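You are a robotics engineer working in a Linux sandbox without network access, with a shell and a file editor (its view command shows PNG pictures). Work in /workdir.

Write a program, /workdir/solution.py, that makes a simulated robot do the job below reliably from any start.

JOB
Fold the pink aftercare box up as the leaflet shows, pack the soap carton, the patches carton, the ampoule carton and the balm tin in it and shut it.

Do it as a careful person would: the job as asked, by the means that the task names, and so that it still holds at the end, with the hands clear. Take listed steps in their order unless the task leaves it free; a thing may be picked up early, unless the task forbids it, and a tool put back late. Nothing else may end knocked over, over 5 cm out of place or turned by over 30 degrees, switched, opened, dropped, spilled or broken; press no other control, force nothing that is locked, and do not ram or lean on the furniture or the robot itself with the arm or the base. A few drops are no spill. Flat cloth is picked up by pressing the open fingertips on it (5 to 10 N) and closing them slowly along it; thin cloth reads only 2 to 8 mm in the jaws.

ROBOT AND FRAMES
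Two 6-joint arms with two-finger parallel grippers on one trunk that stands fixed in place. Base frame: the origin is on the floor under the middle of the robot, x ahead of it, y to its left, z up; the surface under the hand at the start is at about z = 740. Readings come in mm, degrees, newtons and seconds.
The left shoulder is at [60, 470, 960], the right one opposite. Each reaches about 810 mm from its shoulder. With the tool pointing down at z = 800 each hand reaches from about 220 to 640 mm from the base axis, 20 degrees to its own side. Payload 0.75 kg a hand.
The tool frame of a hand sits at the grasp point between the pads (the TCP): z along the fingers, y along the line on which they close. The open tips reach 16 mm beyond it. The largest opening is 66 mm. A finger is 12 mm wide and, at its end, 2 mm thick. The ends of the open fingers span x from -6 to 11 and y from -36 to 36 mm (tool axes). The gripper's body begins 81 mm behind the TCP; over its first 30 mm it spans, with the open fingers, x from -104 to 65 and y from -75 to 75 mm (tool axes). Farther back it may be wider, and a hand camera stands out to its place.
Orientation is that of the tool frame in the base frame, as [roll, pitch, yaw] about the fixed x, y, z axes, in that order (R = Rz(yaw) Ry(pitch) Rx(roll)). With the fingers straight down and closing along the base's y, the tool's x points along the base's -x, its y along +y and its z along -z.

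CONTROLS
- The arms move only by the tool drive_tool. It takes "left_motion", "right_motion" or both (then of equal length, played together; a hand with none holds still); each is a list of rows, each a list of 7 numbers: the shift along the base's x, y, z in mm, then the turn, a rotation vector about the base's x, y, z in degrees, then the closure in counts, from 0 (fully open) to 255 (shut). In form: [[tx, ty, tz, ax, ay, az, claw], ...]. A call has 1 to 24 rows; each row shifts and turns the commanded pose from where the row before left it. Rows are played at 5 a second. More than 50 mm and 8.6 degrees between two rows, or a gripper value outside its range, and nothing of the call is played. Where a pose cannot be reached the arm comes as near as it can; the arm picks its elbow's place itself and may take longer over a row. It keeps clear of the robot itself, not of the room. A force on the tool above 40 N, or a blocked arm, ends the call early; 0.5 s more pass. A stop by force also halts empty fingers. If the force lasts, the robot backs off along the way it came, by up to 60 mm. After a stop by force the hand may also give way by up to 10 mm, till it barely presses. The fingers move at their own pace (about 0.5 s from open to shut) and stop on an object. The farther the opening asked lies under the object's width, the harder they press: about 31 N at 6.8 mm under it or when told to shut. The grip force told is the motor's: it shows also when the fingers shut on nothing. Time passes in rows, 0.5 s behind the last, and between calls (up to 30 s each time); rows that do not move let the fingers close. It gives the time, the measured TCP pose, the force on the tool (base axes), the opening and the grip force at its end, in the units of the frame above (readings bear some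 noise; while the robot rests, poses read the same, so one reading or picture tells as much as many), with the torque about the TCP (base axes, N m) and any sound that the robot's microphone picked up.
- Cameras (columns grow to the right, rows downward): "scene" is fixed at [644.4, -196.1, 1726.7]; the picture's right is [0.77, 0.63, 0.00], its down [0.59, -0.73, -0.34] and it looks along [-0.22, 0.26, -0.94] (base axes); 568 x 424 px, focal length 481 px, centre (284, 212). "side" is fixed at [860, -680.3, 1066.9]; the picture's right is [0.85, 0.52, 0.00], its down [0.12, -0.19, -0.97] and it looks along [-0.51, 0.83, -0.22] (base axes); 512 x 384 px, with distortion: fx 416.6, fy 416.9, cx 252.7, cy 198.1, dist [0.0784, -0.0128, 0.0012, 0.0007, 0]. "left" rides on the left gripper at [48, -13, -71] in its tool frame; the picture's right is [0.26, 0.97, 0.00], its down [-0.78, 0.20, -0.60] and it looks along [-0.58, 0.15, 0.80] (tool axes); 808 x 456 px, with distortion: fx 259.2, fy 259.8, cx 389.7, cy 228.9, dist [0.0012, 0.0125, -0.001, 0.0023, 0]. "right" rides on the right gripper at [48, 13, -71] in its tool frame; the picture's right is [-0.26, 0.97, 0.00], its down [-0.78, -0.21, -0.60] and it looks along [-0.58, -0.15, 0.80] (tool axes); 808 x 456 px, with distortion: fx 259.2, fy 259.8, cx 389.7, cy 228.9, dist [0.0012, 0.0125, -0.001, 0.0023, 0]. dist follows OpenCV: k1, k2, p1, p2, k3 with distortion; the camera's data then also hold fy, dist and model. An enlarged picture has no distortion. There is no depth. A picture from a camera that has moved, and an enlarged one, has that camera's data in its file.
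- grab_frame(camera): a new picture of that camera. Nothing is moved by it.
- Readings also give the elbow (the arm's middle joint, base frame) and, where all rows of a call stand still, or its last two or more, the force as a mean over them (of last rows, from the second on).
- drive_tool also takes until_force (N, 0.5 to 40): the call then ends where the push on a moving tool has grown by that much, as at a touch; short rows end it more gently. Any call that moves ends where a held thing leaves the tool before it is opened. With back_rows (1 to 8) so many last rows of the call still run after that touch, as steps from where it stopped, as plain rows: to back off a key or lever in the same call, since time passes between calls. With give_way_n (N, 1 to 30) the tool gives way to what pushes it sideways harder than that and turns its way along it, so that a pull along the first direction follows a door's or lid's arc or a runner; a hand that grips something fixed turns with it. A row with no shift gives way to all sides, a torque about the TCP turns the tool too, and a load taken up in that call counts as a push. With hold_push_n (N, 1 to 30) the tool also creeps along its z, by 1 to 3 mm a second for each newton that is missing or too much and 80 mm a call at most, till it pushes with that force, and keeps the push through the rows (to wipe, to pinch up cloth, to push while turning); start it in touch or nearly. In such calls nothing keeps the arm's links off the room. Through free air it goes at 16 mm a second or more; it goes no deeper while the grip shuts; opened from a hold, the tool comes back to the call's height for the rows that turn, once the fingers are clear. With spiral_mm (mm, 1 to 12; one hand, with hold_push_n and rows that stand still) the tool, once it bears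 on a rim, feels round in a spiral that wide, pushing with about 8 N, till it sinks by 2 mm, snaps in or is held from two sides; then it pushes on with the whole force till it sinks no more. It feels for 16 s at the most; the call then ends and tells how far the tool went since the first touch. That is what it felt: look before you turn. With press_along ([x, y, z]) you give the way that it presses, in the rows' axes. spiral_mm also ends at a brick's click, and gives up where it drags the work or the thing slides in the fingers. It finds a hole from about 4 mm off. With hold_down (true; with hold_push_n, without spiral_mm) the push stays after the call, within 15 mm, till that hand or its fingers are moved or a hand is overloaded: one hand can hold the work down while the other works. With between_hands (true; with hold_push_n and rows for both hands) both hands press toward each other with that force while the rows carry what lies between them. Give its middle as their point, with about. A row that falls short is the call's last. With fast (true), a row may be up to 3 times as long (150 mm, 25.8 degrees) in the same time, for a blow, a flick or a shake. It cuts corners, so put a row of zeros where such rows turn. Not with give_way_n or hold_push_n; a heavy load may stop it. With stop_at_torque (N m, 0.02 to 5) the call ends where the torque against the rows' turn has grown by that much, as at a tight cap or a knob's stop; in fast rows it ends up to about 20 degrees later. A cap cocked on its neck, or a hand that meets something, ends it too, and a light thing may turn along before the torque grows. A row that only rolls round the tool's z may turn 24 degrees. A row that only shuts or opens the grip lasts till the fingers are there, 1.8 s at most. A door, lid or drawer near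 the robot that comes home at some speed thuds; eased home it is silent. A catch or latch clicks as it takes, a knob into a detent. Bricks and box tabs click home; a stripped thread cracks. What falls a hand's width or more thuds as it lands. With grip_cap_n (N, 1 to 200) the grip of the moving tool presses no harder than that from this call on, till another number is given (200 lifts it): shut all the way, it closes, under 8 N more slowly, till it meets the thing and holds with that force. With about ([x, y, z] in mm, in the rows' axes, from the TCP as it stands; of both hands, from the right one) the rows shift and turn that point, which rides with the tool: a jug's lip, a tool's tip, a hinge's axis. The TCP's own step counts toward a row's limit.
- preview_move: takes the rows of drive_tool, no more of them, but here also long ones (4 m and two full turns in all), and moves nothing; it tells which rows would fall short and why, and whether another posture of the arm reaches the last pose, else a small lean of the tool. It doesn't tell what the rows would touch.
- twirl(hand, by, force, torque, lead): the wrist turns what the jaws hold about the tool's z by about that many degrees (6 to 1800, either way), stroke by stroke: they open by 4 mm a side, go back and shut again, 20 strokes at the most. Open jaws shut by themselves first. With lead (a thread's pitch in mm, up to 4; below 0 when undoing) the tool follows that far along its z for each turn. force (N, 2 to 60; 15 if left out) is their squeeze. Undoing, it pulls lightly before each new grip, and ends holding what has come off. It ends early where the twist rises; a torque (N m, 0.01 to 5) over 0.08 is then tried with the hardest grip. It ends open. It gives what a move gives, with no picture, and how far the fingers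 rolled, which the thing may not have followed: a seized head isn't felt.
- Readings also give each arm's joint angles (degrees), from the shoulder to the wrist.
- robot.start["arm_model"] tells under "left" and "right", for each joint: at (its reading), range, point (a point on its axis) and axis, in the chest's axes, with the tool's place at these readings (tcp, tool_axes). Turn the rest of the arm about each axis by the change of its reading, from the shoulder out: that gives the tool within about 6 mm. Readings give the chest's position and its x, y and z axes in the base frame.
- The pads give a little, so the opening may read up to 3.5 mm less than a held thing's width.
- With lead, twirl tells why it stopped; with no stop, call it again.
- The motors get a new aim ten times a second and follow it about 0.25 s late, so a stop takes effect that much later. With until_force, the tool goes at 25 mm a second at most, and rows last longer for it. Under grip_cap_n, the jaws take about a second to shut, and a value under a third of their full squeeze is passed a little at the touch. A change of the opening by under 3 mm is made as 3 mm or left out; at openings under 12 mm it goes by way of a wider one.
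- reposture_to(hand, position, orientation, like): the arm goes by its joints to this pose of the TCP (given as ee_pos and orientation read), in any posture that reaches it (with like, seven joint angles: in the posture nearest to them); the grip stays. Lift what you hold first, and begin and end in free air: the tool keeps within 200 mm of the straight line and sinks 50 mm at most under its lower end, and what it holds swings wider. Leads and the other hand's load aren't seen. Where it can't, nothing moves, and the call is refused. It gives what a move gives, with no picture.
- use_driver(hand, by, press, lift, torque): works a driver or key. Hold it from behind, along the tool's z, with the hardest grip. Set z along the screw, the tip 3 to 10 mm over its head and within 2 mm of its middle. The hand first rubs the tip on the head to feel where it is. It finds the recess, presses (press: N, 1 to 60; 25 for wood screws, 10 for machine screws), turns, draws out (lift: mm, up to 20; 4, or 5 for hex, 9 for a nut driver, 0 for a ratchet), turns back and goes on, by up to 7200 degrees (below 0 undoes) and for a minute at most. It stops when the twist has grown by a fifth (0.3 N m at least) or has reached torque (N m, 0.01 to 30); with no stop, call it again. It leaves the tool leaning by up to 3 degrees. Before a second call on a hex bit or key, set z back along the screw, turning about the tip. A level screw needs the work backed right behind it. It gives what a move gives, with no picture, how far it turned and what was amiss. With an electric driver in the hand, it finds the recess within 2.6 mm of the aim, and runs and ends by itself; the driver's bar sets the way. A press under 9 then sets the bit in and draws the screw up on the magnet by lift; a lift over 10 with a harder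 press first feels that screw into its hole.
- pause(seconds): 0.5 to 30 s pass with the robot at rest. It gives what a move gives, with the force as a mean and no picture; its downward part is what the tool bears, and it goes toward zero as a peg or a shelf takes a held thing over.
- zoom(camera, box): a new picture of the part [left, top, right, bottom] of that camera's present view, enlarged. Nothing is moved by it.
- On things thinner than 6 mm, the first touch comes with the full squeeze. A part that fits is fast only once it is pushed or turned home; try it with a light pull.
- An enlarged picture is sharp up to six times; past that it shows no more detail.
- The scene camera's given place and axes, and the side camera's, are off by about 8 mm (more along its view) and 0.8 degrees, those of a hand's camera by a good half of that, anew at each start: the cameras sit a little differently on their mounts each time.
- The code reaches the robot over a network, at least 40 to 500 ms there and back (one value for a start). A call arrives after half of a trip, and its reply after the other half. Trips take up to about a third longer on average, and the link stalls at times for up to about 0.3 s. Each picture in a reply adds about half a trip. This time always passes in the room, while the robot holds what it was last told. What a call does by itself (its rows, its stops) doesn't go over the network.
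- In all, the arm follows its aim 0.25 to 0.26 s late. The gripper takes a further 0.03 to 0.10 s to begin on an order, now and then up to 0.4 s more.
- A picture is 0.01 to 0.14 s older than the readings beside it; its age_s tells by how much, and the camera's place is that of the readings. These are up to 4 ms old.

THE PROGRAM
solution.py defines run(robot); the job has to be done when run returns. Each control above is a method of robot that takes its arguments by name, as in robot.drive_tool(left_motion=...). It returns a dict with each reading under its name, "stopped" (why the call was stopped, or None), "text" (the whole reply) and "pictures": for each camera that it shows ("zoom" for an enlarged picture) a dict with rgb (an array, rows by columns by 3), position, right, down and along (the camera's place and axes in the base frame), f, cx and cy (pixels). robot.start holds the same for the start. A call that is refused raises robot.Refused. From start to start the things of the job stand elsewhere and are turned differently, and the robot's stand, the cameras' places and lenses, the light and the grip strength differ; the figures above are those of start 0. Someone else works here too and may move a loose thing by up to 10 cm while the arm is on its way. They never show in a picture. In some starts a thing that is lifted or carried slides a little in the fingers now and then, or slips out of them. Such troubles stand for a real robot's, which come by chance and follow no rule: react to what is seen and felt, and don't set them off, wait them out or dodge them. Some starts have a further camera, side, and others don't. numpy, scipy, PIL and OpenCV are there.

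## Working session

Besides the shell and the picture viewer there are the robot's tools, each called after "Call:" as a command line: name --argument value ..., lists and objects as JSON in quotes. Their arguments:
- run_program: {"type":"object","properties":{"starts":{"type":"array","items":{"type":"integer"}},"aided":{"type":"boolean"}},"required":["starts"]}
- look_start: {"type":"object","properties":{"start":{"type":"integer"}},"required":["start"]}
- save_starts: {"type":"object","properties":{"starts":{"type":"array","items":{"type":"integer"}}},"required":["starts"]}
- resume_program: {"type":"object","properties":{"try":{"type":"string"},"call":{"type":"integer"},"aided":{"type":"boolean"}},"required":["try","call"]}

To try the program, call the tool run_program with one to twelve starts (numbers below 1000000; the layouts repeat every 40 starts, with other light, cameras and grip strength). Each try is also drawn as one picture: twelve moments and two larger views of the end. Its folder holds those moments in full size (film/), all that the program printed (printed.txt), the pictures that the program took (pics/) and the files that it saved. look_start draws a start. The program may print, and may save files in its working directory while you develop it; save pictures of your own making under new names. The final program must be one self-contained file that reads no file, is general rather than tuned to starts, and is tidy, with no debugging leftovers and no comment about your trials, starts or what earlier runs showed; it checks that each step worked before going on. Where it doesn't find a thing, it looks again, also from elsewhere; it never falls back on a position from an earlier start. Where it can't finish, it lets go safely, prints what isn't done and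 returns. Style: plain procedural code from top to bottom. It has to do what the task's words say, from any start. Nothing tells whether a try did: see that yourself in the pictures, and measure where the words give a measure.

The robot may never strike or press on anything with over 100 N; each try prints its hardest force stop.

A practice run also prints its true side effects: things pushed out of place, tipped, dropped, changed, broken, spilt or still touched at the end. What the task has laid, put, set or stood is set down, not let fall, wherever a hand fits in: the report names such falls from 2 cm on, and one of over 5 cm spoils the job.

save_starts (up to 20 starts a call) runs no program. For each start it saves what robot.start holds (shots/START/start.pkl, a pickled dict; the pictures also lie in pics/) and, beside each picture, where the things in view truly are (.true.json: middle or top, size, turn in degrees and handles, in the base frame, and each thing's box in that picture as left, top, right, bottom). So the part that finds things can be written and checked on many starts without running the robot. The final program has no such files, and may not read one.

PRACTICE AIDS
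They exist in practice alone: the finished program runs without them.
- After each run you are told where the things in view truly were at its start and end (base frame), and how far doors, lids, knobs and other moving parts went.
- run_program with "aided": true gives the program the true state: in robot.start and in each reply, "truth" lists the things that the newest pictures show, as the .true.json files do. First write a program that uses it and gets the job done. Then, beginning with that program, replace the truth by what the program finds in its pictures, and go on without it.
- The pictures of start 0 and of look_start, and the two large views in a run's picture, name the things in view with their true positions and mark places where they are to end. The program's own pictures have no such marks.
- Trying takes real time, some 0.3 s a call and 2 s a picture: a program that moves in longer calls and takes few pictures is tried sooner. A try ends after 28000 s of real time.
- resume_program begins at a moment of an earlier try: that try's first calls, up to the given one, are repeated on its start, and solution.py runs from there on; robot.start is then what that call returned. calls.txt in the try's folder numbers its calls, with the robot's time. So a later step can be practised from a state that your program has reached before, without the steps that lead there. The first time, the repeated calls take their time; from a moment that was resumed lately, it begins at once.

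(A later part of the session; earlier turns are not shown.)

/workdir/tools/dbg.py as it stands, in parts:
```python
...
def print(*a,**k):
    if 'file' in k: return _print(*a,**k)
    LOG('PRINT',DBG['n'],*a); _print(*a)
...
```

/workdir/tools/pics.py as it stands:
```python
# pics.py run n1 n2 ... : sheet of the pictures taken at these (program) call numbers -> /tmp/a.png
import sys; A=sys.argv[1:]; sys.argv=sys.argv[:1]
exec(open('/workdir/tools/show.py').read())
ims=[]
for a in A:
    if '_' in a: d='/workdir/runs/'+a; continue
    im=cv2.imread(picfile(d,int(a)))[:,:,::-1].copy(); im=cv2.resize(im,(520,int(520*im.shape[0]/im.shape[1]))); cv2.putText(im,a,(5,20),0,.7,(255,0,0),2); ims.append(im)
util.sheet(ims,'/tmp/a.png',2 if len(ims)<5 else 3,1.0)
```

Call:
resume_program --try "100_start131" --call 838 --aided true

```text
start 131: the program ran to its end; ended at 1785 s after 6 calls; force stops 0; side effects: care box back is still touched; care box lid is still touched; picture: runs/103_start131/film.png
truly, at the start (base frame, mm): pink aftercare box middle [328.0, 122.0, 741.0], turned -19.0 degrees; soap carton middle [445.0, -97.0, 758.0], turned -42.0 degrees; pink aftercare box inside top [328.0, 124.0, 743.0], turned -19.0 degrees; patches carton middle [593.0, -82.0, 757.0], turned -42.0 degrees; ampoule carton middle [519.0, -15.0, 757.0], turned -42.0 degrees; balm tin middle [519.0, -164.0, 757.0], turned -42.0 degrees; pink aftercare box back wall middle [357.0, 210.0, 741.0], turned to -0.0 degrees (shut 90.0, open 0.0); pink aftercare box left side middle [222.0, 158.0, 741.0], turned to -0.0 degrees (shut 90.0, open 0.0); pink aftercare box front wall middle [298.0, 35.0, 741.0], turned to -0.0 degrees (shut 90.0, open 0.0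); pink aftercare box left back ear middle [251.0, 245.0, 741.0], turned to 0.0 degrees (shut 90.0, open 0.0); pink aftercare box right side middle [434.0, 86.0, 741.0], turned to -0.0 degrees (shut 90.0, open 0.0); pink aftercare box right back ear middle [463.0, 173.0, 741.0], turned to 0.0 degrees (shut 90.0, open 0.0); pink aftercare box wall top middle [289.0, 8.0, 741.0], turned to -0.0 degrees (shut 90.0, open 0.0); pink aftercare box left front ear middle [192.0, 71.0, 741.0], turned to -0.0 degrees (shut 90.0, open 0.0); pink aftercare box lid middle [385.0, 292.0, 741.0], turned to -0.0 degrees (shut 90.0, open 0.0); pink aftercare box right front ear middle [404.0, -1.0, 741.0], turned to -0.0 degrees (shut 90.0, open 0.0)
truly, at the end (base frame, mm): pink aftercare box middle [342.0, 48.0, 741.0], turned -42.0 degrees; soap carton middle [337.0, 92.0, 753.0], turned -42.0 degrees; pink aftercare box inside top [343.0, 49.0, 743.0], turned -42.0 degrees; patches carton middle [391.0, 42.0, 752.0], turned -43.0 degrees; ampoule carton middle [356.0, 9.0, 752.0], turned -42.0 degrees; balm tin middle [301.0, 54.0, 752.0], turned -30.0 degrees; pink aftercare box back wall middle [386.0, 97.0, 767.0], turned to 90.5 degrees (shut 90.0, open 0.0); pink aftercare box lid middle [345.0, 51.0, 797.0], turned to 84.9 degrees (shut 90.0, open 0.0); pink aftercare box wall top middle [299.0, 1.0, 793.0], turned to 83.3 degrees (shut 90.0, open 0.0); pink aftercare box lid flap middle [292.0, -7.0, 791.0], turned to 38.5 degrees (shut 90.0, open 0.0); pink aftercare box left back ear middle [341.0, 134.0, 767.0], turned to 90.0 degrees (shut 90.0, open 0.0); pink aftercare box right back ear middle [428.0, 55.0, 767.0], turned to 90.0 degrees (shut 90.0, open 0.0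); pink aftercare box inner wall middle [302.0, 4.0, 768.0], turned to 95.9 degrees (shut 90.0, open 0.0); pink aftercare box front wall middle [297.0, -2.0, 767.0], turned to 89.5 degrees (shut 90.0, open 0.0); pink aftercare box right front ear middle [342.0, -38.0, 768.0], turned to 89.6 degrees (shut 90.0, open 0.0); pink aftercare box right lid wing middle [402.0, -7.0, 779.0], turned to 91.4 degrees (shut 90.0, open 0.0)
truly, parts that move: pink aftercare box back wall turns from 90 (shut) to 0 (open) degrees: -0 at the start, -0 to 90.5 on the way, 90.5 at the end; pink aftercare box left side turns from 90 (shut) to 0 (open) degrees: -0 at the start, -0 to 89 on the way, 89 at the end; pink aftercare box front wall turns from 90 (shut) to 0 (open) degrees: -0 at the start, -0 to 90.5 on the way, 89.5 at the end; pink aftercare box left back ear turns from 90 (shut) to 0 (open) degrees: 0 at the start, 0 to 90.1 on the way, 90 at the end; pink aftercare box right side turns from 90 (shut) to 0 (open) degrees: -0 at the start, -0 to 88.9 on the way, 88.9 at the end; pink aftercare box right back ear turns from 90 (shut) to 0 (open) degrees: 0 at the start, 0 to 90.1 on the way, 90 at the end; pink aftercare box wall top turns from 90 (shut) to 0 (open) degrees: -0 at the start, -0 to 83.3 on the way, 83.3 at the end; pink aftercare box left front ear turns from 90 (shut) to 0 (open) degrees: -0 at the start, -0 to 89.6 on the way, 89.6 at the end
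```

Call:
resume_program --try "100_start131" --call 832 --aided true

```text
start 131: the program ran to its end; ended at 1776 s after 6 calls; force stops 0; side effects: care box back is still touched; care box lid is still touched; picture: runs/104_start131/film.png
truly, at the start (base frame, mm): pink aftercare box middle [328.0, 122.0, 741.0], turned -19.0 degrees; soap carton middle [445.0, -97.0, 758.0], turned -42.0 degrees; pink aftercare box inside top [328.0, 124.0, 743.0], turned -19.0 degrees; patches carton middle [593.0, -82.0, 757.0], turned -42.0 degrees; ampoule carton middle [519.0, -15.0, 757.0], turned -42.0 degrees; balm tin middle [519.0, -164.0, 757.0], turned -42.0 degrees; pink aftercare box back wall middle [357.0, 210.0, 741.0], turned to -0.0 degrees (shut 90.0, open 0.0); pink aftercare box left side middle [222.0, 158.0, 741.0], turned to -0.0 degrees (shut 90.0, open 0.0); pink aftercare box front wall middle [298.0, 35.0, 741.0], turned to -0.0 degrees (shut 90.0, open 0.0); pink aftercare box left back ear middle [251.0, 245.0, 741.0], turned to 0.0 degrees (shut 90.0, open 0.0); pink aftercare box right side middle [434.0, 86.0, 741.0], turned to -0.0 degrees (shut 90.0, open 0.0); pink aftercare box right back ear middle [463.0, 173.0, 741.0], turned to 0.0 degrees (shut 90.0, open 0.0); pink aftercare box wall top middle [289.0, 8.0, 741.0], turned to -0.0 degrees (shut 90.0, open 0.0); pink aftercare box left front ear middle [192.0, 71.0, 741.0], turned to -0.0 degrees (shut 90.0, open 0.0); pink aftercare box lid middle [385.0, 292.0, 741.0], turned to -0.0 degrees (shut 90.0, open 0.0); pink aftercare box right front ear middle [404.0, -1.0, 741.0], turned to -0.0 degrees (shut 90.0, open 0.0)
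truly, at the end (base frame, mm): pink aftercare box middle [345.0, 50.0, 741.0], turned -41.0 degrees; soap carton middle [340.0, 95.0, 753.0], turned -41.0 degrees; patches carton middle [394.0, 44.0, 752.0], turned -42.0 degrees; ampoule carton middle [360.0, 11.0, 752.0], turned -41.0 degrees; balm tin middle [304.0, 56.0, 752.0], turned -29.0 degrees; pink aftercare box back wall middle [389.0, 100.0, 767.0], turned to 90.5 degrees (shut 90.0, open 0.0); pink aftercare box lid middle [352.0, 57.0, 816.0], turned to 66.6 degrees (shut 90.0, open 0.0); pink aftercare box lid flap middle [302.0, 2.0, 829.0], turned to 55.8 degrees (shut 90.0, open 0.0); pink aftercare box left back ear middle [343.0, 136.0, 767.0], turned to 90.0 degrees (shut 90.0, open 0.0); pink aftercare box right back ear middle [431.0, 59.0, 768.0], turned to 90.0 degrees (shut 90.0, open 0.0); pink aftercare box wall top middle [303.0, 3.0, 793.0], turned to 83.3 degrees (shut 90.0, open 0.0); pink aftercare box right lid wing middle [406.0, -4.0, 800.0], turned to 91.4 degrees (shut 90.0, open 0.0); pink aftercare box inner wall middle [306.0, 6.0, 768.0], turned to 95.9 degrees (shut 90.0, open 0.0); pink aftercare box front wall middle [301.0, 0.0, 767.0], turned to 89.5 degrees (shut 90.0, open 0.0); pink aftercare box left lid wing middle [283.0, 105.0, 800.0], turned to 87.5 degrees (shut 90.0, open 0.0); pink aftercare box right front ear middle [347.0, -35.0, 768.0], turned to 89.6 degrees (shut 90.0, open 0.0)
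truly, parts that move: pink aftercare box back wall turns from 90 (shut) to 0 (open) degrees: -0 at the start, -0 to 90.5 on the way, 90.5 at the end; pink aftercare box left side turns from 90 (shut) to 0 (open) degrees: -0 at the start, -0 to 89 on the way, 89 at the end; pink aftercare box front wall turns from 90 (shut) to 0 (open) degrees: -0 at the start, -0 to 90.5 on the way, 89.5 at the end; pink aftercare box left back ear turns from 90 (shut) to 0 (open) degrees: 0 at the start, 0 to 90.1 on the way, 90 at the end; pink aftercare box right side turns from 90 (shut) to 0 (open) degrees: -0 at the start, -0 to 88.9 on the way, 88.9 at the end; pink aftercare box right back ear turns from 90 (shut) to 0 (open) degrees: 0 at the start, 0 to 90.1 on the way, 90 at the end; pink aftercare box wall top turns from 90 (shut) to 0 (open) degrees: -0 at the start, -0 to 83.3 on the way, 83.3 at the end; pink aftercare box left front ear turns from 90 (shut) to 0 (open) degrees: -0 at the start, -0 to -0 on the way, -0 at the end
```

```bash
cd /workdir; for r in 103 104; do grep -v "^{" runs/${r}_start131/log.txt; ls runs/${r}_start131/pics; done; cat tools/sheet.py
```

```text
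   ~ stuck 2 bw90 lid85 wt83 fl38 lbe90 rbe90 iw96 fw90 rfe90 rw91 [342,48,-42,0]
left tips [-7,37.7,57.6] [-6.7,55.4,38.1]
right tips [-0.9,-48.3,61.9] [-1.1,-7.1,76]
907_zoom.json
907_zoom.png
908_right.json
908_right.png
909_left.json
909_left.png
910_zoom.json
910_zoom.png
911_zoom.json
911_zoom.png
   ~ stuck 2 bw90 lid67 fl56 lbe90 rbe90 wt83 rw91 iw96 fw90 lw88 [345,50,-41,0]
left tips [-5.5,41.5,59.5] [-5.4,59.4,39.7]
right tips [5.4,-40.3,95.6] [5,3.4,98.7]
901_zoom.json
901_zoom.png
902_right.json
902_right.png
903_left.json
903_left.png
904_zoom.json
904_zoom.png
905_zoom.json
905_zoom.png
# sheet.py run n1 n2 ... (file numbers) -> /tmp/a.png
import cv2,numpy as np,glob,os,sys
d='/workdir/runs/'+sys.argv[1]; ims=[]; cols=3
for n in sys.argv[2:]:
    f=glob.glob(f'{d}/pics/{int(n):03d}_*.png')[0]
    im=cv2.resize(cv2.imread(f),(520,293)); cv2.putText(im,os.path.basename(f)[:-4],(5,20),0,.6,(0,0,255),2); ims.append(im)
while len(ims)%cols: ims.append(np.zeros_like(ims[0]))
cv2.imwrite('/tmp/a.png',np.vstack([np.hstack(ims[i:i+cols]) for i in range(0,len(ims),cols)]))
```

```bash
cd /workdir && python tools/sheet.py 104_start131 901 902 903 904 905
```

```text
(no output)
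```

View /tmp/a.png

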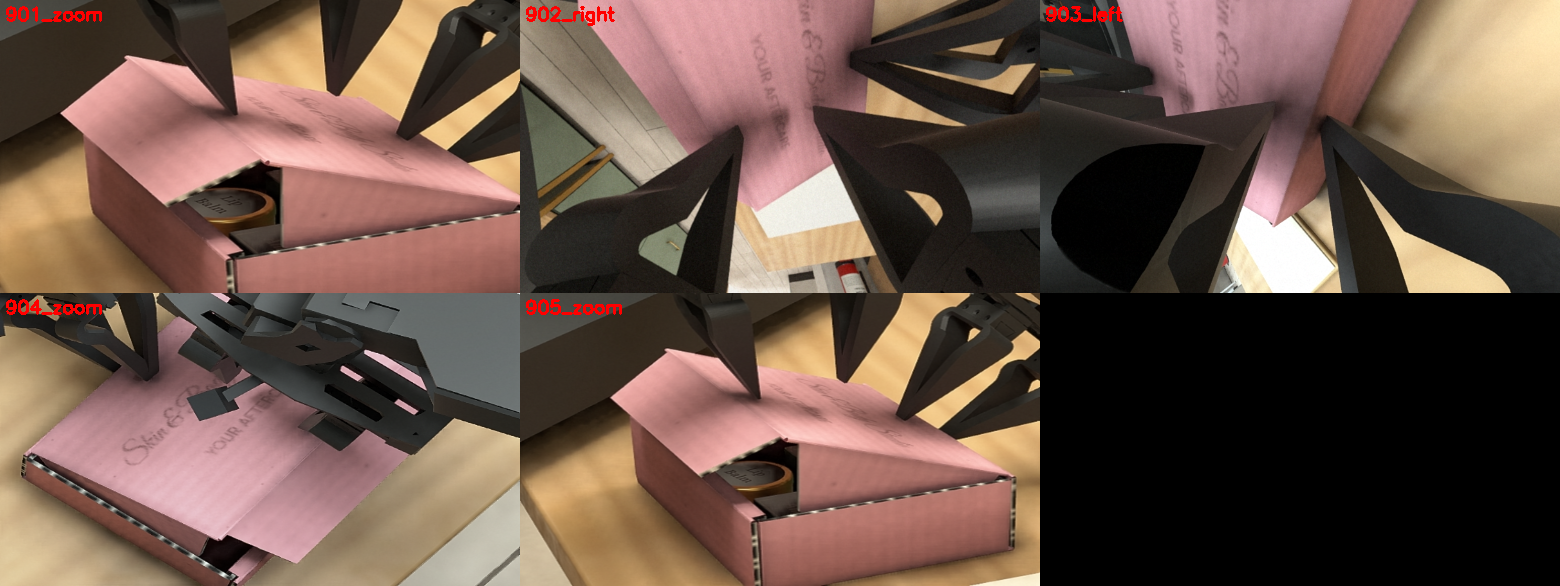

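Call:
resume_program --try "100_start131" --call 830 --aided true

```text
start 131: the program ran to its end; ended at 1774 s after 6 calls; force stops 0; side effects: care box back is still touched; care box lid is still touched; care box flap is still touched; picture: runs/105_start131/film.png
truly, at the start (base frame, mm): pink aftercare box middle [328.0, 122.0, 741.0], turned -19.0 degrees; soap carton middle [445.0, -97.0, 758.0], turned -42.0 degrees; pink aftercare box inside top [328.0, 124.0, 743.0], turned -19.0 degrees; patches carton middle [593.0, -82.0, 757.0], turned -42.0 degrees; ampoule carton middle [519.0, -15.0, 757.0], turned -42.0 degrees; balm tin middle [519.0, -164.0, 757.0], turned -42.0 degrees; pink aftercare box back wall middle [357.0, 210.0, 741.0], turned to -0.0 degrees (shut 90.0, open 0.0); pink aftercare box left side middle [222.0, 158.0, 741.0], turned to -0.0 degrees (shut 90.0, open 0.0); pink aftercare box front wall middle [298.0, 35.0, 741.0], turned to -0.0 degrees (shut 90.0, open 0.0); pink aftercare box left back ear middle [251.0, 245.0, 741.0], turned to 0.0 degrees (shut 90.0, open 0.0); pink aftercare box right side middle [434.0, 86.0, 741.0], turned to -0.0 degrees (shut 90.0, open 0.0); pink aftercare box right back ear middle [463.0, 173.0, 741.0], turned to 0.0 degrees (shut 90.0, open 0.0); pink aftercare box wall top middle [289.0, 8.0, 741.0], turned to -0.0 degrees (shut 90.0, open 0.0); pink aftercare box left front ear middle [192.0, 71.0, 741.0], turned to -0.0 degrees (shut 90.0, open 0.0); pink aftercare box lid middle [385.0, 292.0, 741.0], turned to -0.0 degrees (shut 90.0, open 0.0); pink aftercare box right front ear middle [404.0, -1.0, 741.0], turned to -0.0 degrees (shut 90.0, open 0.0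)
truly, at the end (base frame, mm): pink aftercare box middle [350.0, 56.0, 741.0], turned -41.0 degrees; soap carton middle [344.0, 100.0, 753.0], turned -41.0 degrees; patches carton middle [399.0, 49.0, 752.0], turned -42.0 degrees; ampoule carton middle [364.0, 16.0, 752.0], turned -41.0 degrees; balm tin middle [308.0, 61.0, 752.0], turned -29.0 degrees; pink aftercare box back wall middle [394.0, 106.0, 767.0], turned to 90.0 degrees (shut 90.0, open 0.0); pink aftercare box lid flap middle [309.0, 9.0, 836.0], turned to 54.2 degrees (shut 90.0, open 0.0); pink aftercare box lid middle [358.0, 64.0, 819.0], turned to 64.4 degrees (shut 90.0, open 0.0); pink aftercare box right back ear middle [436.0, 65.0, 768.0], turned to 89.6 degrees (shut 90.0, open 0.0); pink aftercare box left back ear middle [348.0, 142.0, 767.0], turned to 89.6 degrees (shut 90.0, open 0.0); pink aftercare box wall top middle [308.0, 8.0, 793.0], turned to 83.3 degrees (shut 90.0, open 0.0); pink aftercare box inner wall middle [311.0, 11.0, 768.0], turned to 95.9 degrees (shut 90.0, open 0.0); pink aftercare box front wall middle [306.0, 6.0, 767.0], turned to 89.5 degrees (shut 90.0, open 0.0); pink aftercare box right lid wing middle [412.0, 2.0, 803.0], turned to 91.4 degrees (shut 90.0, open 0.0); pink aftercare box left lid wing middle [288.0, 111.0, 803.0], turned to 87.5 degrees (shut 90.0, open 0.0); pink aftercare box right front ear middle [352.0, -30.0, 768.0], turned to 89.6 degrees (shut 90.0, open 0.0)
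truly, parts that move: pink aftercare box back wall turns from 90 (shut) to 0 (open) degrees: -0 at the start, -0 to 90.5 on the way, 90 at the end; pink aftercare box left side turns from 90 (shut) to 0 (open) degrees: -0 at the start, -0 to 89 on the way, 89 at the end; pink aftercare box front wall turns from 90 (shut) to 0 (open) degrees: -0 at the start, -0 to 90.5 on the way, 89.5 at the end; pink aftercare box left back ear turns from 90 (shut) to 0 (open) degrees: 0 at the start, 0 to 90.1 on the way, 89.6 at the end; pink aftercare box right side turns from 90 (shut) to 0 (open) degrees: -0 at the start, -0 to 88.9 on the way, 88.9 at the end; pink aftercare box right back ear turns from 90 (shut) to 0 (open) degrees: 0 at the start, 0 to 90.1 on the way, 89.6 at the end; pink aftercare box wall top turns from 90 (shut) to 0 (open) degrees: -0 at the start, -0 to 83.3 on the way, 83.3 at the end; pink aftercare box left front ear turns from 90 (shut) to 0 (open) degrees: -0 at the start, -0 to -0 on the way, -0 at the end
```

Call:
resume_program --try "100_start131" --call 829 --aided true

```text
start 131: the program ran to its end; ended at 1773 s after 6 calls; force stops 0; side effects: care box back is still touched; care box lid is still touched; picture: runs/106_start131/film.png
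truly, at the start (base frame, mm): pink aftercare box middle [328.0, 122.0, 741.0], turned -19.0 degrees; soap carton middle [445.0, -97.0, 758.0], turned -42.0 degrees; pink aftercare box inside top [328.0, 124.0, 743.0], turned -19.0 degrees; patches carton middle [593.0, -82.0, 757.0], turned -42.0 degrees; ampoule carton middle [519.0, -15.0, 757.0], turned -42.0 degrees; balm tin middle [519.0, -164.0, 757.0], turned -42.0 degrees; pink aftercare box back wall middle [357.0, 210.0, 741.0], turned to -0.0 degrees (shut 90.0, open 0.0); pink aftercare box left side middle [222.0, 158.0, 741.0], turned to -0.0 degrees (shut 90.0, open 0.0); pink aftercare box front wall middle [298.0, 35.0, 741.0], turned to -0.0 degrees (shut 90.0, open 0.0); pink aftercare box left back ear middle [251.0, 245.0, 741.0], turned to 0.0 degrees (shut 90.0, open 0.0); pink aftercare box right side middle [434.0, 86.0, 741.0], turned to -0.0 degrees (shut 90.0, open 0.0); pink aftercare box right back ear middle [463.0, 173.0, 741.0], turned to 0.0 degrees (shut 90.0, open 0.0); pink aftercare box wall top middle [289.0, 8.0, 741.0], turned to -0.0 degrees (shut 90.0, open 0.0); pink aftercare box left front ear middle [192.0, 71.0, 741.0], turned to -0.0 degrees (shut 90.0, open 0.0); pink aftercare box lid middle [385.0, 292.0, 741.0], turned to -0.0 degrees (shut 90.0, open 0.0); pink aftercare box right front ear middle [404.0, -1.0, 741.0], turned to -0.0 degrees (shut 90.0, open 0.0)
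truly, at the end (base frame, mm): pink aftercare box middle [352.0, 58.0, 741.0], turned -41.0 degrees; soap carton middle [346.0, 101.0, 753.0], turned -41.0 degrees; patches carton middle [400.0, 51.0, 752.0], turned -42.0 degrees; ampoule carton middle [366.0, 18.0, 752.0], turned -41.0 degrees; balm tin middle [310.0, 63.0, 752.0], turned -29.0 degrees; pink aftercare box lid flap middle [313.0, 13.0, 846.0], turned to 53.0 degrees (shut 90.0, open 0.0); pink aftercare box back wall middle [396.0, 108.0, 767.0], turned to 90.5 degrees (shut 90.0, open 0.0); pink aftercare box lid middle [360.0, 67.0, 823.0], turned to 59.6 degrees (shut 90.0, open 0.0); pink aftercare box right back ear middle [438.0, 67.0, 768.0], turned to 90.0 degrees (shut 90.0, open 0.0); pink aftercare box left back ear middle [350.0, 144.0, 767.0], turned to 90.0 degrees (shut 90.0, open 0.0); pink aftercare box wall top middle [310.0, 10.0, 793.0], turned to 83.3 degrees (shut 90.0, open 0.0); pink aftercare box right lid wing middle [414.0, 5.0, 808.0], turned to 91.4 degrees (shut 90.0, open 0.0); pink aftercare box inner wall middle [313.0, 13.0, 768.0], turned to 95.9 degrees (shut 90.0, open 0.0); pink aftercare box left lid wing middle [290.0, 113.0, 808.0], turned to 87.5 degrees (shut 90.0, open 0.0); pink aftercare box front wall middle [308.0, 7.0, 767.0], turned to 89.5 degrees (shut 90.0, open 0.0); pink aftercare box right side middle [417.0, 0.0, 767.0], turned to 88.9 degrees (shut 90.0, open 0.0)
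truly, parts that move: pink aftercare box back wall turns from 90 (shut) to 0 (open) degrees: -0 at the start, -0 to 90.5 on the way, 90.5 at the end; pink aftercare box left side turns from 90 (shut) to 0 (open) degrees: -0 at the start, -0 to 89 on the way, 89 at the end; pink aftercare box front wall turns from 90 (shut) to 0 (open) degrees: -0 at the start, -0 to 90.5 on the way, 89.5 at the end; pink aftercare box left back ear turns from 90 (shut) to 0 (open) degrees: 0 at the start, 0 to 90.1 on the way, 90 at the end; pink aftercare box right side turns from 90 (shut) to 0 (open) degrees: -0 at the start, -0 to 88.9 on the way, 88.9 at the end; pink aftercare box right back ear turns from 90 (shut) to 0 (open) degrees: 0 at the start, 0 to 90.1 on the way, 90 at the end; pink aftercare box wall top turns from 90 (shut) to 0 (open) degrees: -0 at the start, -0 to 83.3 on the way, 83.3 at the end; pink aftercare box left front ear turns from 90 (shut) to 0 (open) degrees: -0 at the start, -0 to -0 on the way, -0 at the end
```

```bash
cd /workdir; for r in 105 106; do grep -v "^{" runs/${r}_start131/log.txt;  done
```

```text
   ~ stuck 2 bw90 fl54 lid64 rbe90 lbe90 wt83 iw96 fw90 rw91 lw88 [350,56,-41,0]
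left tips [-3.3,35.2,67.2] [-3.7,67,32.1]
right tips [-0.7,-54.3,101.4] [-1.3,-10.3,103.7]
   ~ stuck 2 fl53 bw90 lid60 rbe90 lbe90 wt83 rw91 iw96 lw88 fw90 [352,58,-41,0]
left tips [-1,31.1,73.6] [-1,69.4,31.4]
right tips [-0,-58.2,110.7] [-0.6,-14.4,112.9]
```

```bash
cd /workdir && cat > tools/tuck2.py <<'EOF'
import sys,glob,re,numpy as np
for d in sorted(sum([glob.glob('/workdir/runs/'+a+'*') for a in sys.argv[1:]],[])):
    try: tr=open(d+'/trace.txt').readlines()
    except OSError: continue
    for i,l in enumerate(tr):
        if 'tuck_flap' in l and not re.search('tuck_flap|bear_down',tr[i-1]):
            out=[]
            for k in [tr[i-1]]+tr[i+1:i+4]:
                m=re.search(r' l \[(.*?)\] off \[(.*?)\] F \[(.*?)\] w ([\d.]+)\S* g (\S+) r \[(.*?)\] off \[(.*?)\] F \[(.*?)\] w ([\d.]+)\S* g (\S+)',k)
                if not m: continue
                lo=eval(m[2]); ro=eval(m[7]); F=eval(m[8])
                out.append(f"L{lo[1]:+.0f},{lo[2]:+.0f} R{ro[1]:+.0f},{ro[2]:+.0f} F{F[1]:+3.0f} w{m[9]} g{m[10]}")
            print(d[-12:],' | '.join(out), [re.search(r'g (\S+)$',k.strip())[1] for k in tr[i+4:i+8]])
EOF
python tools/tuck2.py 097 098 099 102
```

```text
097_start105 L+4,-1 R+0,-1 F -3 w65.9 g0.1 | L+0,-3 R+0,-3 F -8 w44.2 g1.0 | L-0,-2 R+0,-4 F-15 w44.5 g2.1 | L-1,-2 R+1,-2 F-18 w44.8 g2.6 ['2.6', '1.9', '1.4', '1.7']
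097_start106 L+0,-2 R+1,+2 F -4 w66.0 g0.1 | L-2,-3 R-1,-2 F +0 w44.3 g0.2 | L-6,-2 R+1,-0 F-16 w44.6 g1.6 | L-4,-2 R+1,+1 F-18 w45.0 g3.1 ['3.9', '3.0', '4.3', '3.6']
097_start106 L-2,-3 R+2,+2 F -4 w66.0 g0.1 | L-1,-4 R+3,+1 F-13 w43.1 g1.3 | L-5,-4 R+2,+0 F-14 w43.1 g0.9 | L-4,-5 R+2,+2 F-12 w43.7 g3.2 ['4.1', '2.1', '2.4', '1.9']
097_start106 L-1,-4 R+1,+1 F -3 w66.0 g0.1 | L-3,-4 R-0,-4 F -4 w44.0 g0.5 | L-6,-4 R+3,-0 F-15 w44.6 g1.9 | L-5,-5 R+3,+2 F-19 w45.0 g4.1 ['3.5', '2.7', '1.6', '1.2']
097_start106 L-1,-2 R+2,+2 F -4 w66.0 g0.0 | L-2,-4 R-2,-5 F -9 w44.0 g0.8 | L-6,-4 R+2,+0 F-17 w44.6 g2.1 | L-7,-5 R+2,+3 F-20 w45.0 g4.0 ['3.7', '2.4', '2.9', '2.7']
097_start106 L-1,-3 R+1,+2 F -3 w65.7 g0.1 | L-3,-3 R-1,-4 F +1 w43.7 g0.3 | L-6,-4 R+3,-1 F-14 w44.0 g0.2 | L-11,-4 R+5,+1 F-13 w43.7 g0.1 ['0.1', '0.1', '0.0', '0.0']
097_start106 L-3,-4 R+3,+2 F -5 w66.0 g0.0 | L+12,+1 R+1,+3 F-13 w42.5 g0.1 | L+12,+0 R+0,+3 F-19 w42.8 g1.0 | L+11,-0 R+0,+2 F-20 w42.8 g0.4 ['0.1', '0.1', '0.1', '0.0']
097_start106 L-2,-4 R+2,+1 F -3 w66.0 g0.1 | L-2,-4 R+4,+1 F-12 w43.1 g0.4 | L-5,-4 R+3,+1 F-13 w43.1 g1.3 | L-7,-3 R+4,+2 F-15 w43.4 g1.5 ['1.6', '1.1', '1.0', '1.0']
097_start107 L+6,-0 R-1,-1 F -3 w66.0 g0.1 | L-2,-2 R-4,-5 F -4 w44.3 g0.2 | L-3,-2 R-1,-3 F-11 w44.6 g1.7 | L-4,-1 R-0,-1 F-10 w44.6 g2.3 ['1.8', '2.3', '0.8', '2.4']
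097_start108 L+8,+0 R+3,+1 F -3 w66.0 g0.1 | L-2,-1 R-2,-3 F-12 w44.2 g0.7 | L-2,+0 R+0,-0 F-13 w44.4 g1.8 | L-4,+0 R+2,+1 F-15 w44.7 g2.1 ['3.4', '1.7', '1.9', '1.7']
097_start109 L-2,-4 R+0,+0 F -5 w66.0 g0.0 | L-1,-4 R-2,-4 F-12 w43.2 g0.5 | L-3,-4 R-1,-2 F-14 w43.5 g1.3 | L-4,-3 R+1,-1 F-16 w43.9 g2.3 ['2.3', '1.5', '1.3', '1.6']
097_start110 L+9,-0 R+1,-0 F -2 w66.0 g0.1 | L-1,-2 R-2,-4 F -3 w44.4 g0.8 | L-1,-2 R+0,-3 F-16 w44.7 g2.1 | L-2,-2 R+1,-1 F-17 w44.9 g2.4 ['2.5', '1.0', '1.6', '0.9']
097_start111 L+7,-0 R-0,+1 F -3 w65.9 g0.0 | L-2,-2 R-1,+1 F -4 w44.1 g0.9 | L-2,-3 R-0,+0 F-15 w44.6 g2.7 | L-1,-3 R-1,+1 F-20 w45.4 g5.0 ['5.0', '4.5', '4.2', '4.4']
097_start112 L+4,-3 R-2,+0 F -2 w65.9 g0.0 | L-1,-4 R-3,-4 F-11 w43.3 g0.9 | L-2,-3 R-1,-2 F-14 w43.5 g1.6 | L-3,-2 R-0,-0 F-16 w43.7 g2.0 ['2.7', '1.7', '1.6', '1.4']
097_start114 L+8,-2 R+0,-2 F -3 w66.0 g0.1 | L-1,-3 R-1,-4 F-13 w44.4 g1.2 | L-1,-3 R+0,-2 F-16 w44.6 g2.0 | L-0,-3 R-0,-2 F-18 w44.9 g2.7 ['2.1', '2.1', '2.3', '1.6']
/097_start93 L+5,-2 R+2,+2 F -3 w65.9 g0.0 | L+0,-3 R+1,-2 F-14 w43.4 g0.7 | L+0,-3 R+1,-1 F-16 w43.7 g2.2 | L+0,-3 R+1,+0 F-19 w44.0 g3.1 ['3.4', '2.1', '1.6', '2.1']
/097_start95 L-1,-3 R+0,+1 F -4 w65.7 g0.1 | L-0,-5 R-4,-7 F -7 w45.8 g0.8 | L-3,-5 R-2,-4 F-15 w43.5 g2.1 | L-3,-3 R-0,-1 F-17 w43.7 g2.9 ['3.0', '1.9', '2.6', '2.8']
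098_start106 L+3,-1 R+1,+4 F -3 w66.0 g0.1 | L-0,-3 R-2,-2 F -9 w44.3 g0.7 | L-0,-2 R-0,+0 F-14 w44.6 g1.7 | L-0,-2 R+1,+2 F-16 w44.6 g2.4 ['2.5', '1.8', '1.6', '1.1']
098_start110 L+1,-3 R-1,+1 F -4 w66.0 g0.1 | L-0,-2 R-3,-1 F-11 w44.4 g1.4 | L-2,-2 R-2,-1 F-15 w44.5 g1.8 | L-4,-2 R-2,+0 F-17 w44.7 g2.1 ['2.5', '1.9', '1.2', '1.4']
098_start113 L+0,-1 R-4,+3 F -5 w65.9 g0.1 | L-1,-3 R-5,-4 F -5 w44.2 g0.6 | L-3,-2 R-2,-1 F-13 w44.5 g1.5 | L-4,-1 R-3,+1 F-16 w44.6 g2.4 ['2.2', '1.9', '1.0', '1.8']
098_start114 L+4,-2 R+0,-1 F -4 w65.5 g0.1 | L+1,-3 R-1,-4 F-13 w43.9 g1.3 | L+0,-3 R+0,-3 F-16 w44.2 g2.4 | L+0,-2 R+0,-2 F-18 w44.4 g2.5 ['3.1', '2.0', '1.8', '1.4']
098_start116 L+0,-2 R-1,+3 F -3 w65.7 g0.0 | L-1,-4 R-6,-4 F-10 w44.1 g0.8 | L-2,-2 R-0,-1 F-15 w44.7 g2.0 | L-4,-1 R+0,+2 F-16 w45.0 g2.2 ['1.8', '1.8', '1.2', '2.2']
098_start117 L+6,-0 R+2,+3 F -5 w65.8 g0.1 | L-0,-2 R+0,-4 F +1 w43.2 g1.1 | L-1,-2 R+2,-2 F-17 w43.5 g2.3 | L-2,-2 R+3,+1 F-17 w43.6 g2.5 ['2.4', '2.2', '2.5', '2.3']
098_start120 L+1,+0 R+0,+3 F -5 w66.1 g0.1 | L-0,-2 R-3,-1 F -3 w43.5 g1.2 | L-2,-1 R+0,-0 F-16 w43.8 g1.7 | L-3,-1 R+1,+2 F-18 w44.1 g2.6 ['2.8', '1.2', '1.4', '1.8']
098_start121 L+2,-4 R+0,-0 F -4 w65.9 g0.0 | L-0,-4 R-1,-4 F-11 w44.0 g0.1 | L-1,-3 R-0,-2 F-14 w44.4 g0.5 | L-2,-3 R+0,-1 F-16 w44.8 g2.0 ['2.2', '1.5', '1.1', '1.8']
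098_start122 L+3,-1 R-1,-2 F -4 w65.9 g0.1 | L+0,-3 R-1,-4 F-13 w44.5 g1.6 | L+1,-3 R+1,-3 F -5 w44.8 g2.1 | L+0,-2 R+1,-3 F-18 w44.8 g2.8 ['3.0', '2.4', '2.5', '2.5']
/098_start93 L+4,-2 R+2,+1 F -3 w65.8 g0.0 | L-0,-3 R+1,-2 F -4 w44.2 g1.3 | L-0,-2 R+2,-1 F-16 w44.5 g2.3 | L+0,-2 R+1,+0 F-19 w44.6 g2.8 ['2.7', '1.6', '1.8', '1.5']
/098_start94 L+2,-1 R-1,+5 F -5 w66.1 g0.1 | L-2,-2 R-2,+0 F -4 w43.4 g1.2 | L-4,-1 R-0,-1 F-16 w44.0 g1.9 | L-5,-1 R-0,+2 F-18 w44.0 g2.5 ['2.5', '2.1', '2.2', '2.6']
099_start115 L+3,-2 R+1,+2 F -3 w65.8 g0.1 | L-1,-3 R-2,-2 F -5 w44.2 g1.1 | L-2,-3 R-0,-2 F-12 w44.5 g1.7 | L-2,-2 R+0,+0 F-11 w44.7 g2.3 ['2.3', '1.9', '1.8', '1.5']
099_start116 L+4,-1 R+2,+4 F -3 w65.7 g0.1 | L-2,-3 R-3,-3 F-12 w44.1 g0.9 | L-3,-2 R-0,-1 F-14 w44.7 g2.1 | L-5,-1 R+2,+1 F-16 w45.0 g2.4 ['3.5', '1.0', '0.8', '1.3']
099_start118 L+4,+0 R+3,+0 F -2 w65.9 g0.0 | L-2,-1 R-1,-4 F -7 w44.1 g0.8 | L-2,-1 R+2,-1 F-16 w44.6 g2.1 | L-3,-1 R+3,+0 F-18 w44.8 g2.2 ['1.9', '1.1', '2.0', '2.1']
099_start119 L+5,-1 R+1,+4 F -6 w66.0 g0.0 | L-2,-2 R-1,-0 F-12 w44.2 g0.8 | L-2,-2 R+1,+1 F-16 w44.7 g2.3 | L-3,-2 R+1,+3 F-18 w44.7 g3.1 ['2.8', '1.9', '1.0', '1.5']
099_start120 L+2,-1 R+1,+0 F -5 w66.1 g0.1 | L-1,-3 R+0,-2 F -2 w44.4 g1.0 | L-2,-3 R+1,-3 F-17 w44.9 g2.5 | L-2,-3 R+1,-1 F-18 w45.2 g3.1 ['2.6', '2.7', '3.2', '3.0']
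099_start122 L+3,-2 R+2,+1 F -4 w65.9 g0.0 | L+0,-2 R+1,-2 F-14 w44.5 g1.6 | L-1,-2 R+1,-2 F-16 w44.5 g2.3 | L-1,-2 R+1,-1 F-18 w44.8 g2.5 ['1.9', '3.7', '1.8', '2.2']
099_start123 L+4,+0 R+2,-0 F -4 w65.5 g0.1 | L+0,-2 R-1,-6 F-15 w43.7 g1.5 | L-0,-1 R+2,-2 F-18 w44.0 g2.4 | L-2,-1 R+2,-1 F-18 w44.0 g2.8 ['1.6', '1.6', '1.4', '1.3']
099_start124 L+3,+0 R+1,+1 F -2 w66.0 g0.0 | L-2,-2 R-1,-3 F -2 w44.2 g1.6 | L-2,-2 R+1,-1 F-16 w44.8 g2.0 | L-2,-2 R+2,+0 F-19 w45.0 g3.1 ['3.4', '1.8', '1.2', '1.3']
099_start125 L+3,-4 R+0,+2 F -4 w65.6 g0.0 | L-0,-4 R-1,-2 F-12 w43.9 g1.1 | L-1,-4 R-0,-0 F-13 w44.2 g1.6 | L-1,-4 R+2,+0 F-16 w44.4 g2.5 ['2.7', '1.0', '1.5', '1.1']
099_start126 L+3,-4 R+2,+1 F -5 w66.0 g0.1 | L-1,-5 R-0,-2 F-14 w44.5 g1.0 | L-1,-4 R-0,-1 F-15 w44.9 g1.7 | L-1,-4 R+2,-2 F-20 w45.2 g3.2 ['3.1', '2.6', '2.0', '1.7']
099_start128 L+4,-1 R+2,-0 F -4 w66.0 g0.1 | L-1,-3 R-1,-4 F +0 w44.2 g1.0 | L-2,-3 R+0,-4 F-15 w44.4 g1.9 | L-2,-2 R+2,-2 F-18 w44.7 g2.7 ['3.5', '1.5', '1.4', '2.0']
099_start129 L+2,-1 R-2,+0 F -5 w65.6 g0.0 | L-1,-3 R-2,-3 F -5 w44.0 g1.3 | L-2,-3 R-1,-3 F-15 w44.4 g1.9 | L-2,-2 R-1,-2 F-19 w44.4 g3.2 ['3.1', '1.1', '1.5', '1.7']
102_start131 L+3,-2 R+0,+2 F -3 w66.0 g0.1 | L-0,-4 R-1,-1 F-11 w44.1 g0.5 | L-0,-4 R-0,-1 F-14 w44.4 g2.1 | L-0,-3 R-0,+1 F-15 w44.7 g3.0 ['3.1', '1.1', '1.3', '1.7']
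```

```bash
cd /workdir && python tools/pics.py 100_start131 863 870 873 876 883 894 898; grep -c . runs/100_start131/calls.txt; awk '$1>898 && /grab_frame/{printf "%s ",$1}' runs/100_start131/calls.txt
```

```text
1392
910 927 930 937 942 946 958 975 982 988 999 1003 1015 1033 1037 1041 1053 1070 1075 1086 1090 1102 1120 1123 1130 1135 1139 1151 1168 1173 1184 1188 1200 1218 1221 1225 1229 1241 1258 1265 1271 1282 1286 1298 1315 1319 1323 1335 1352 1356 1360 1372 1389 
```

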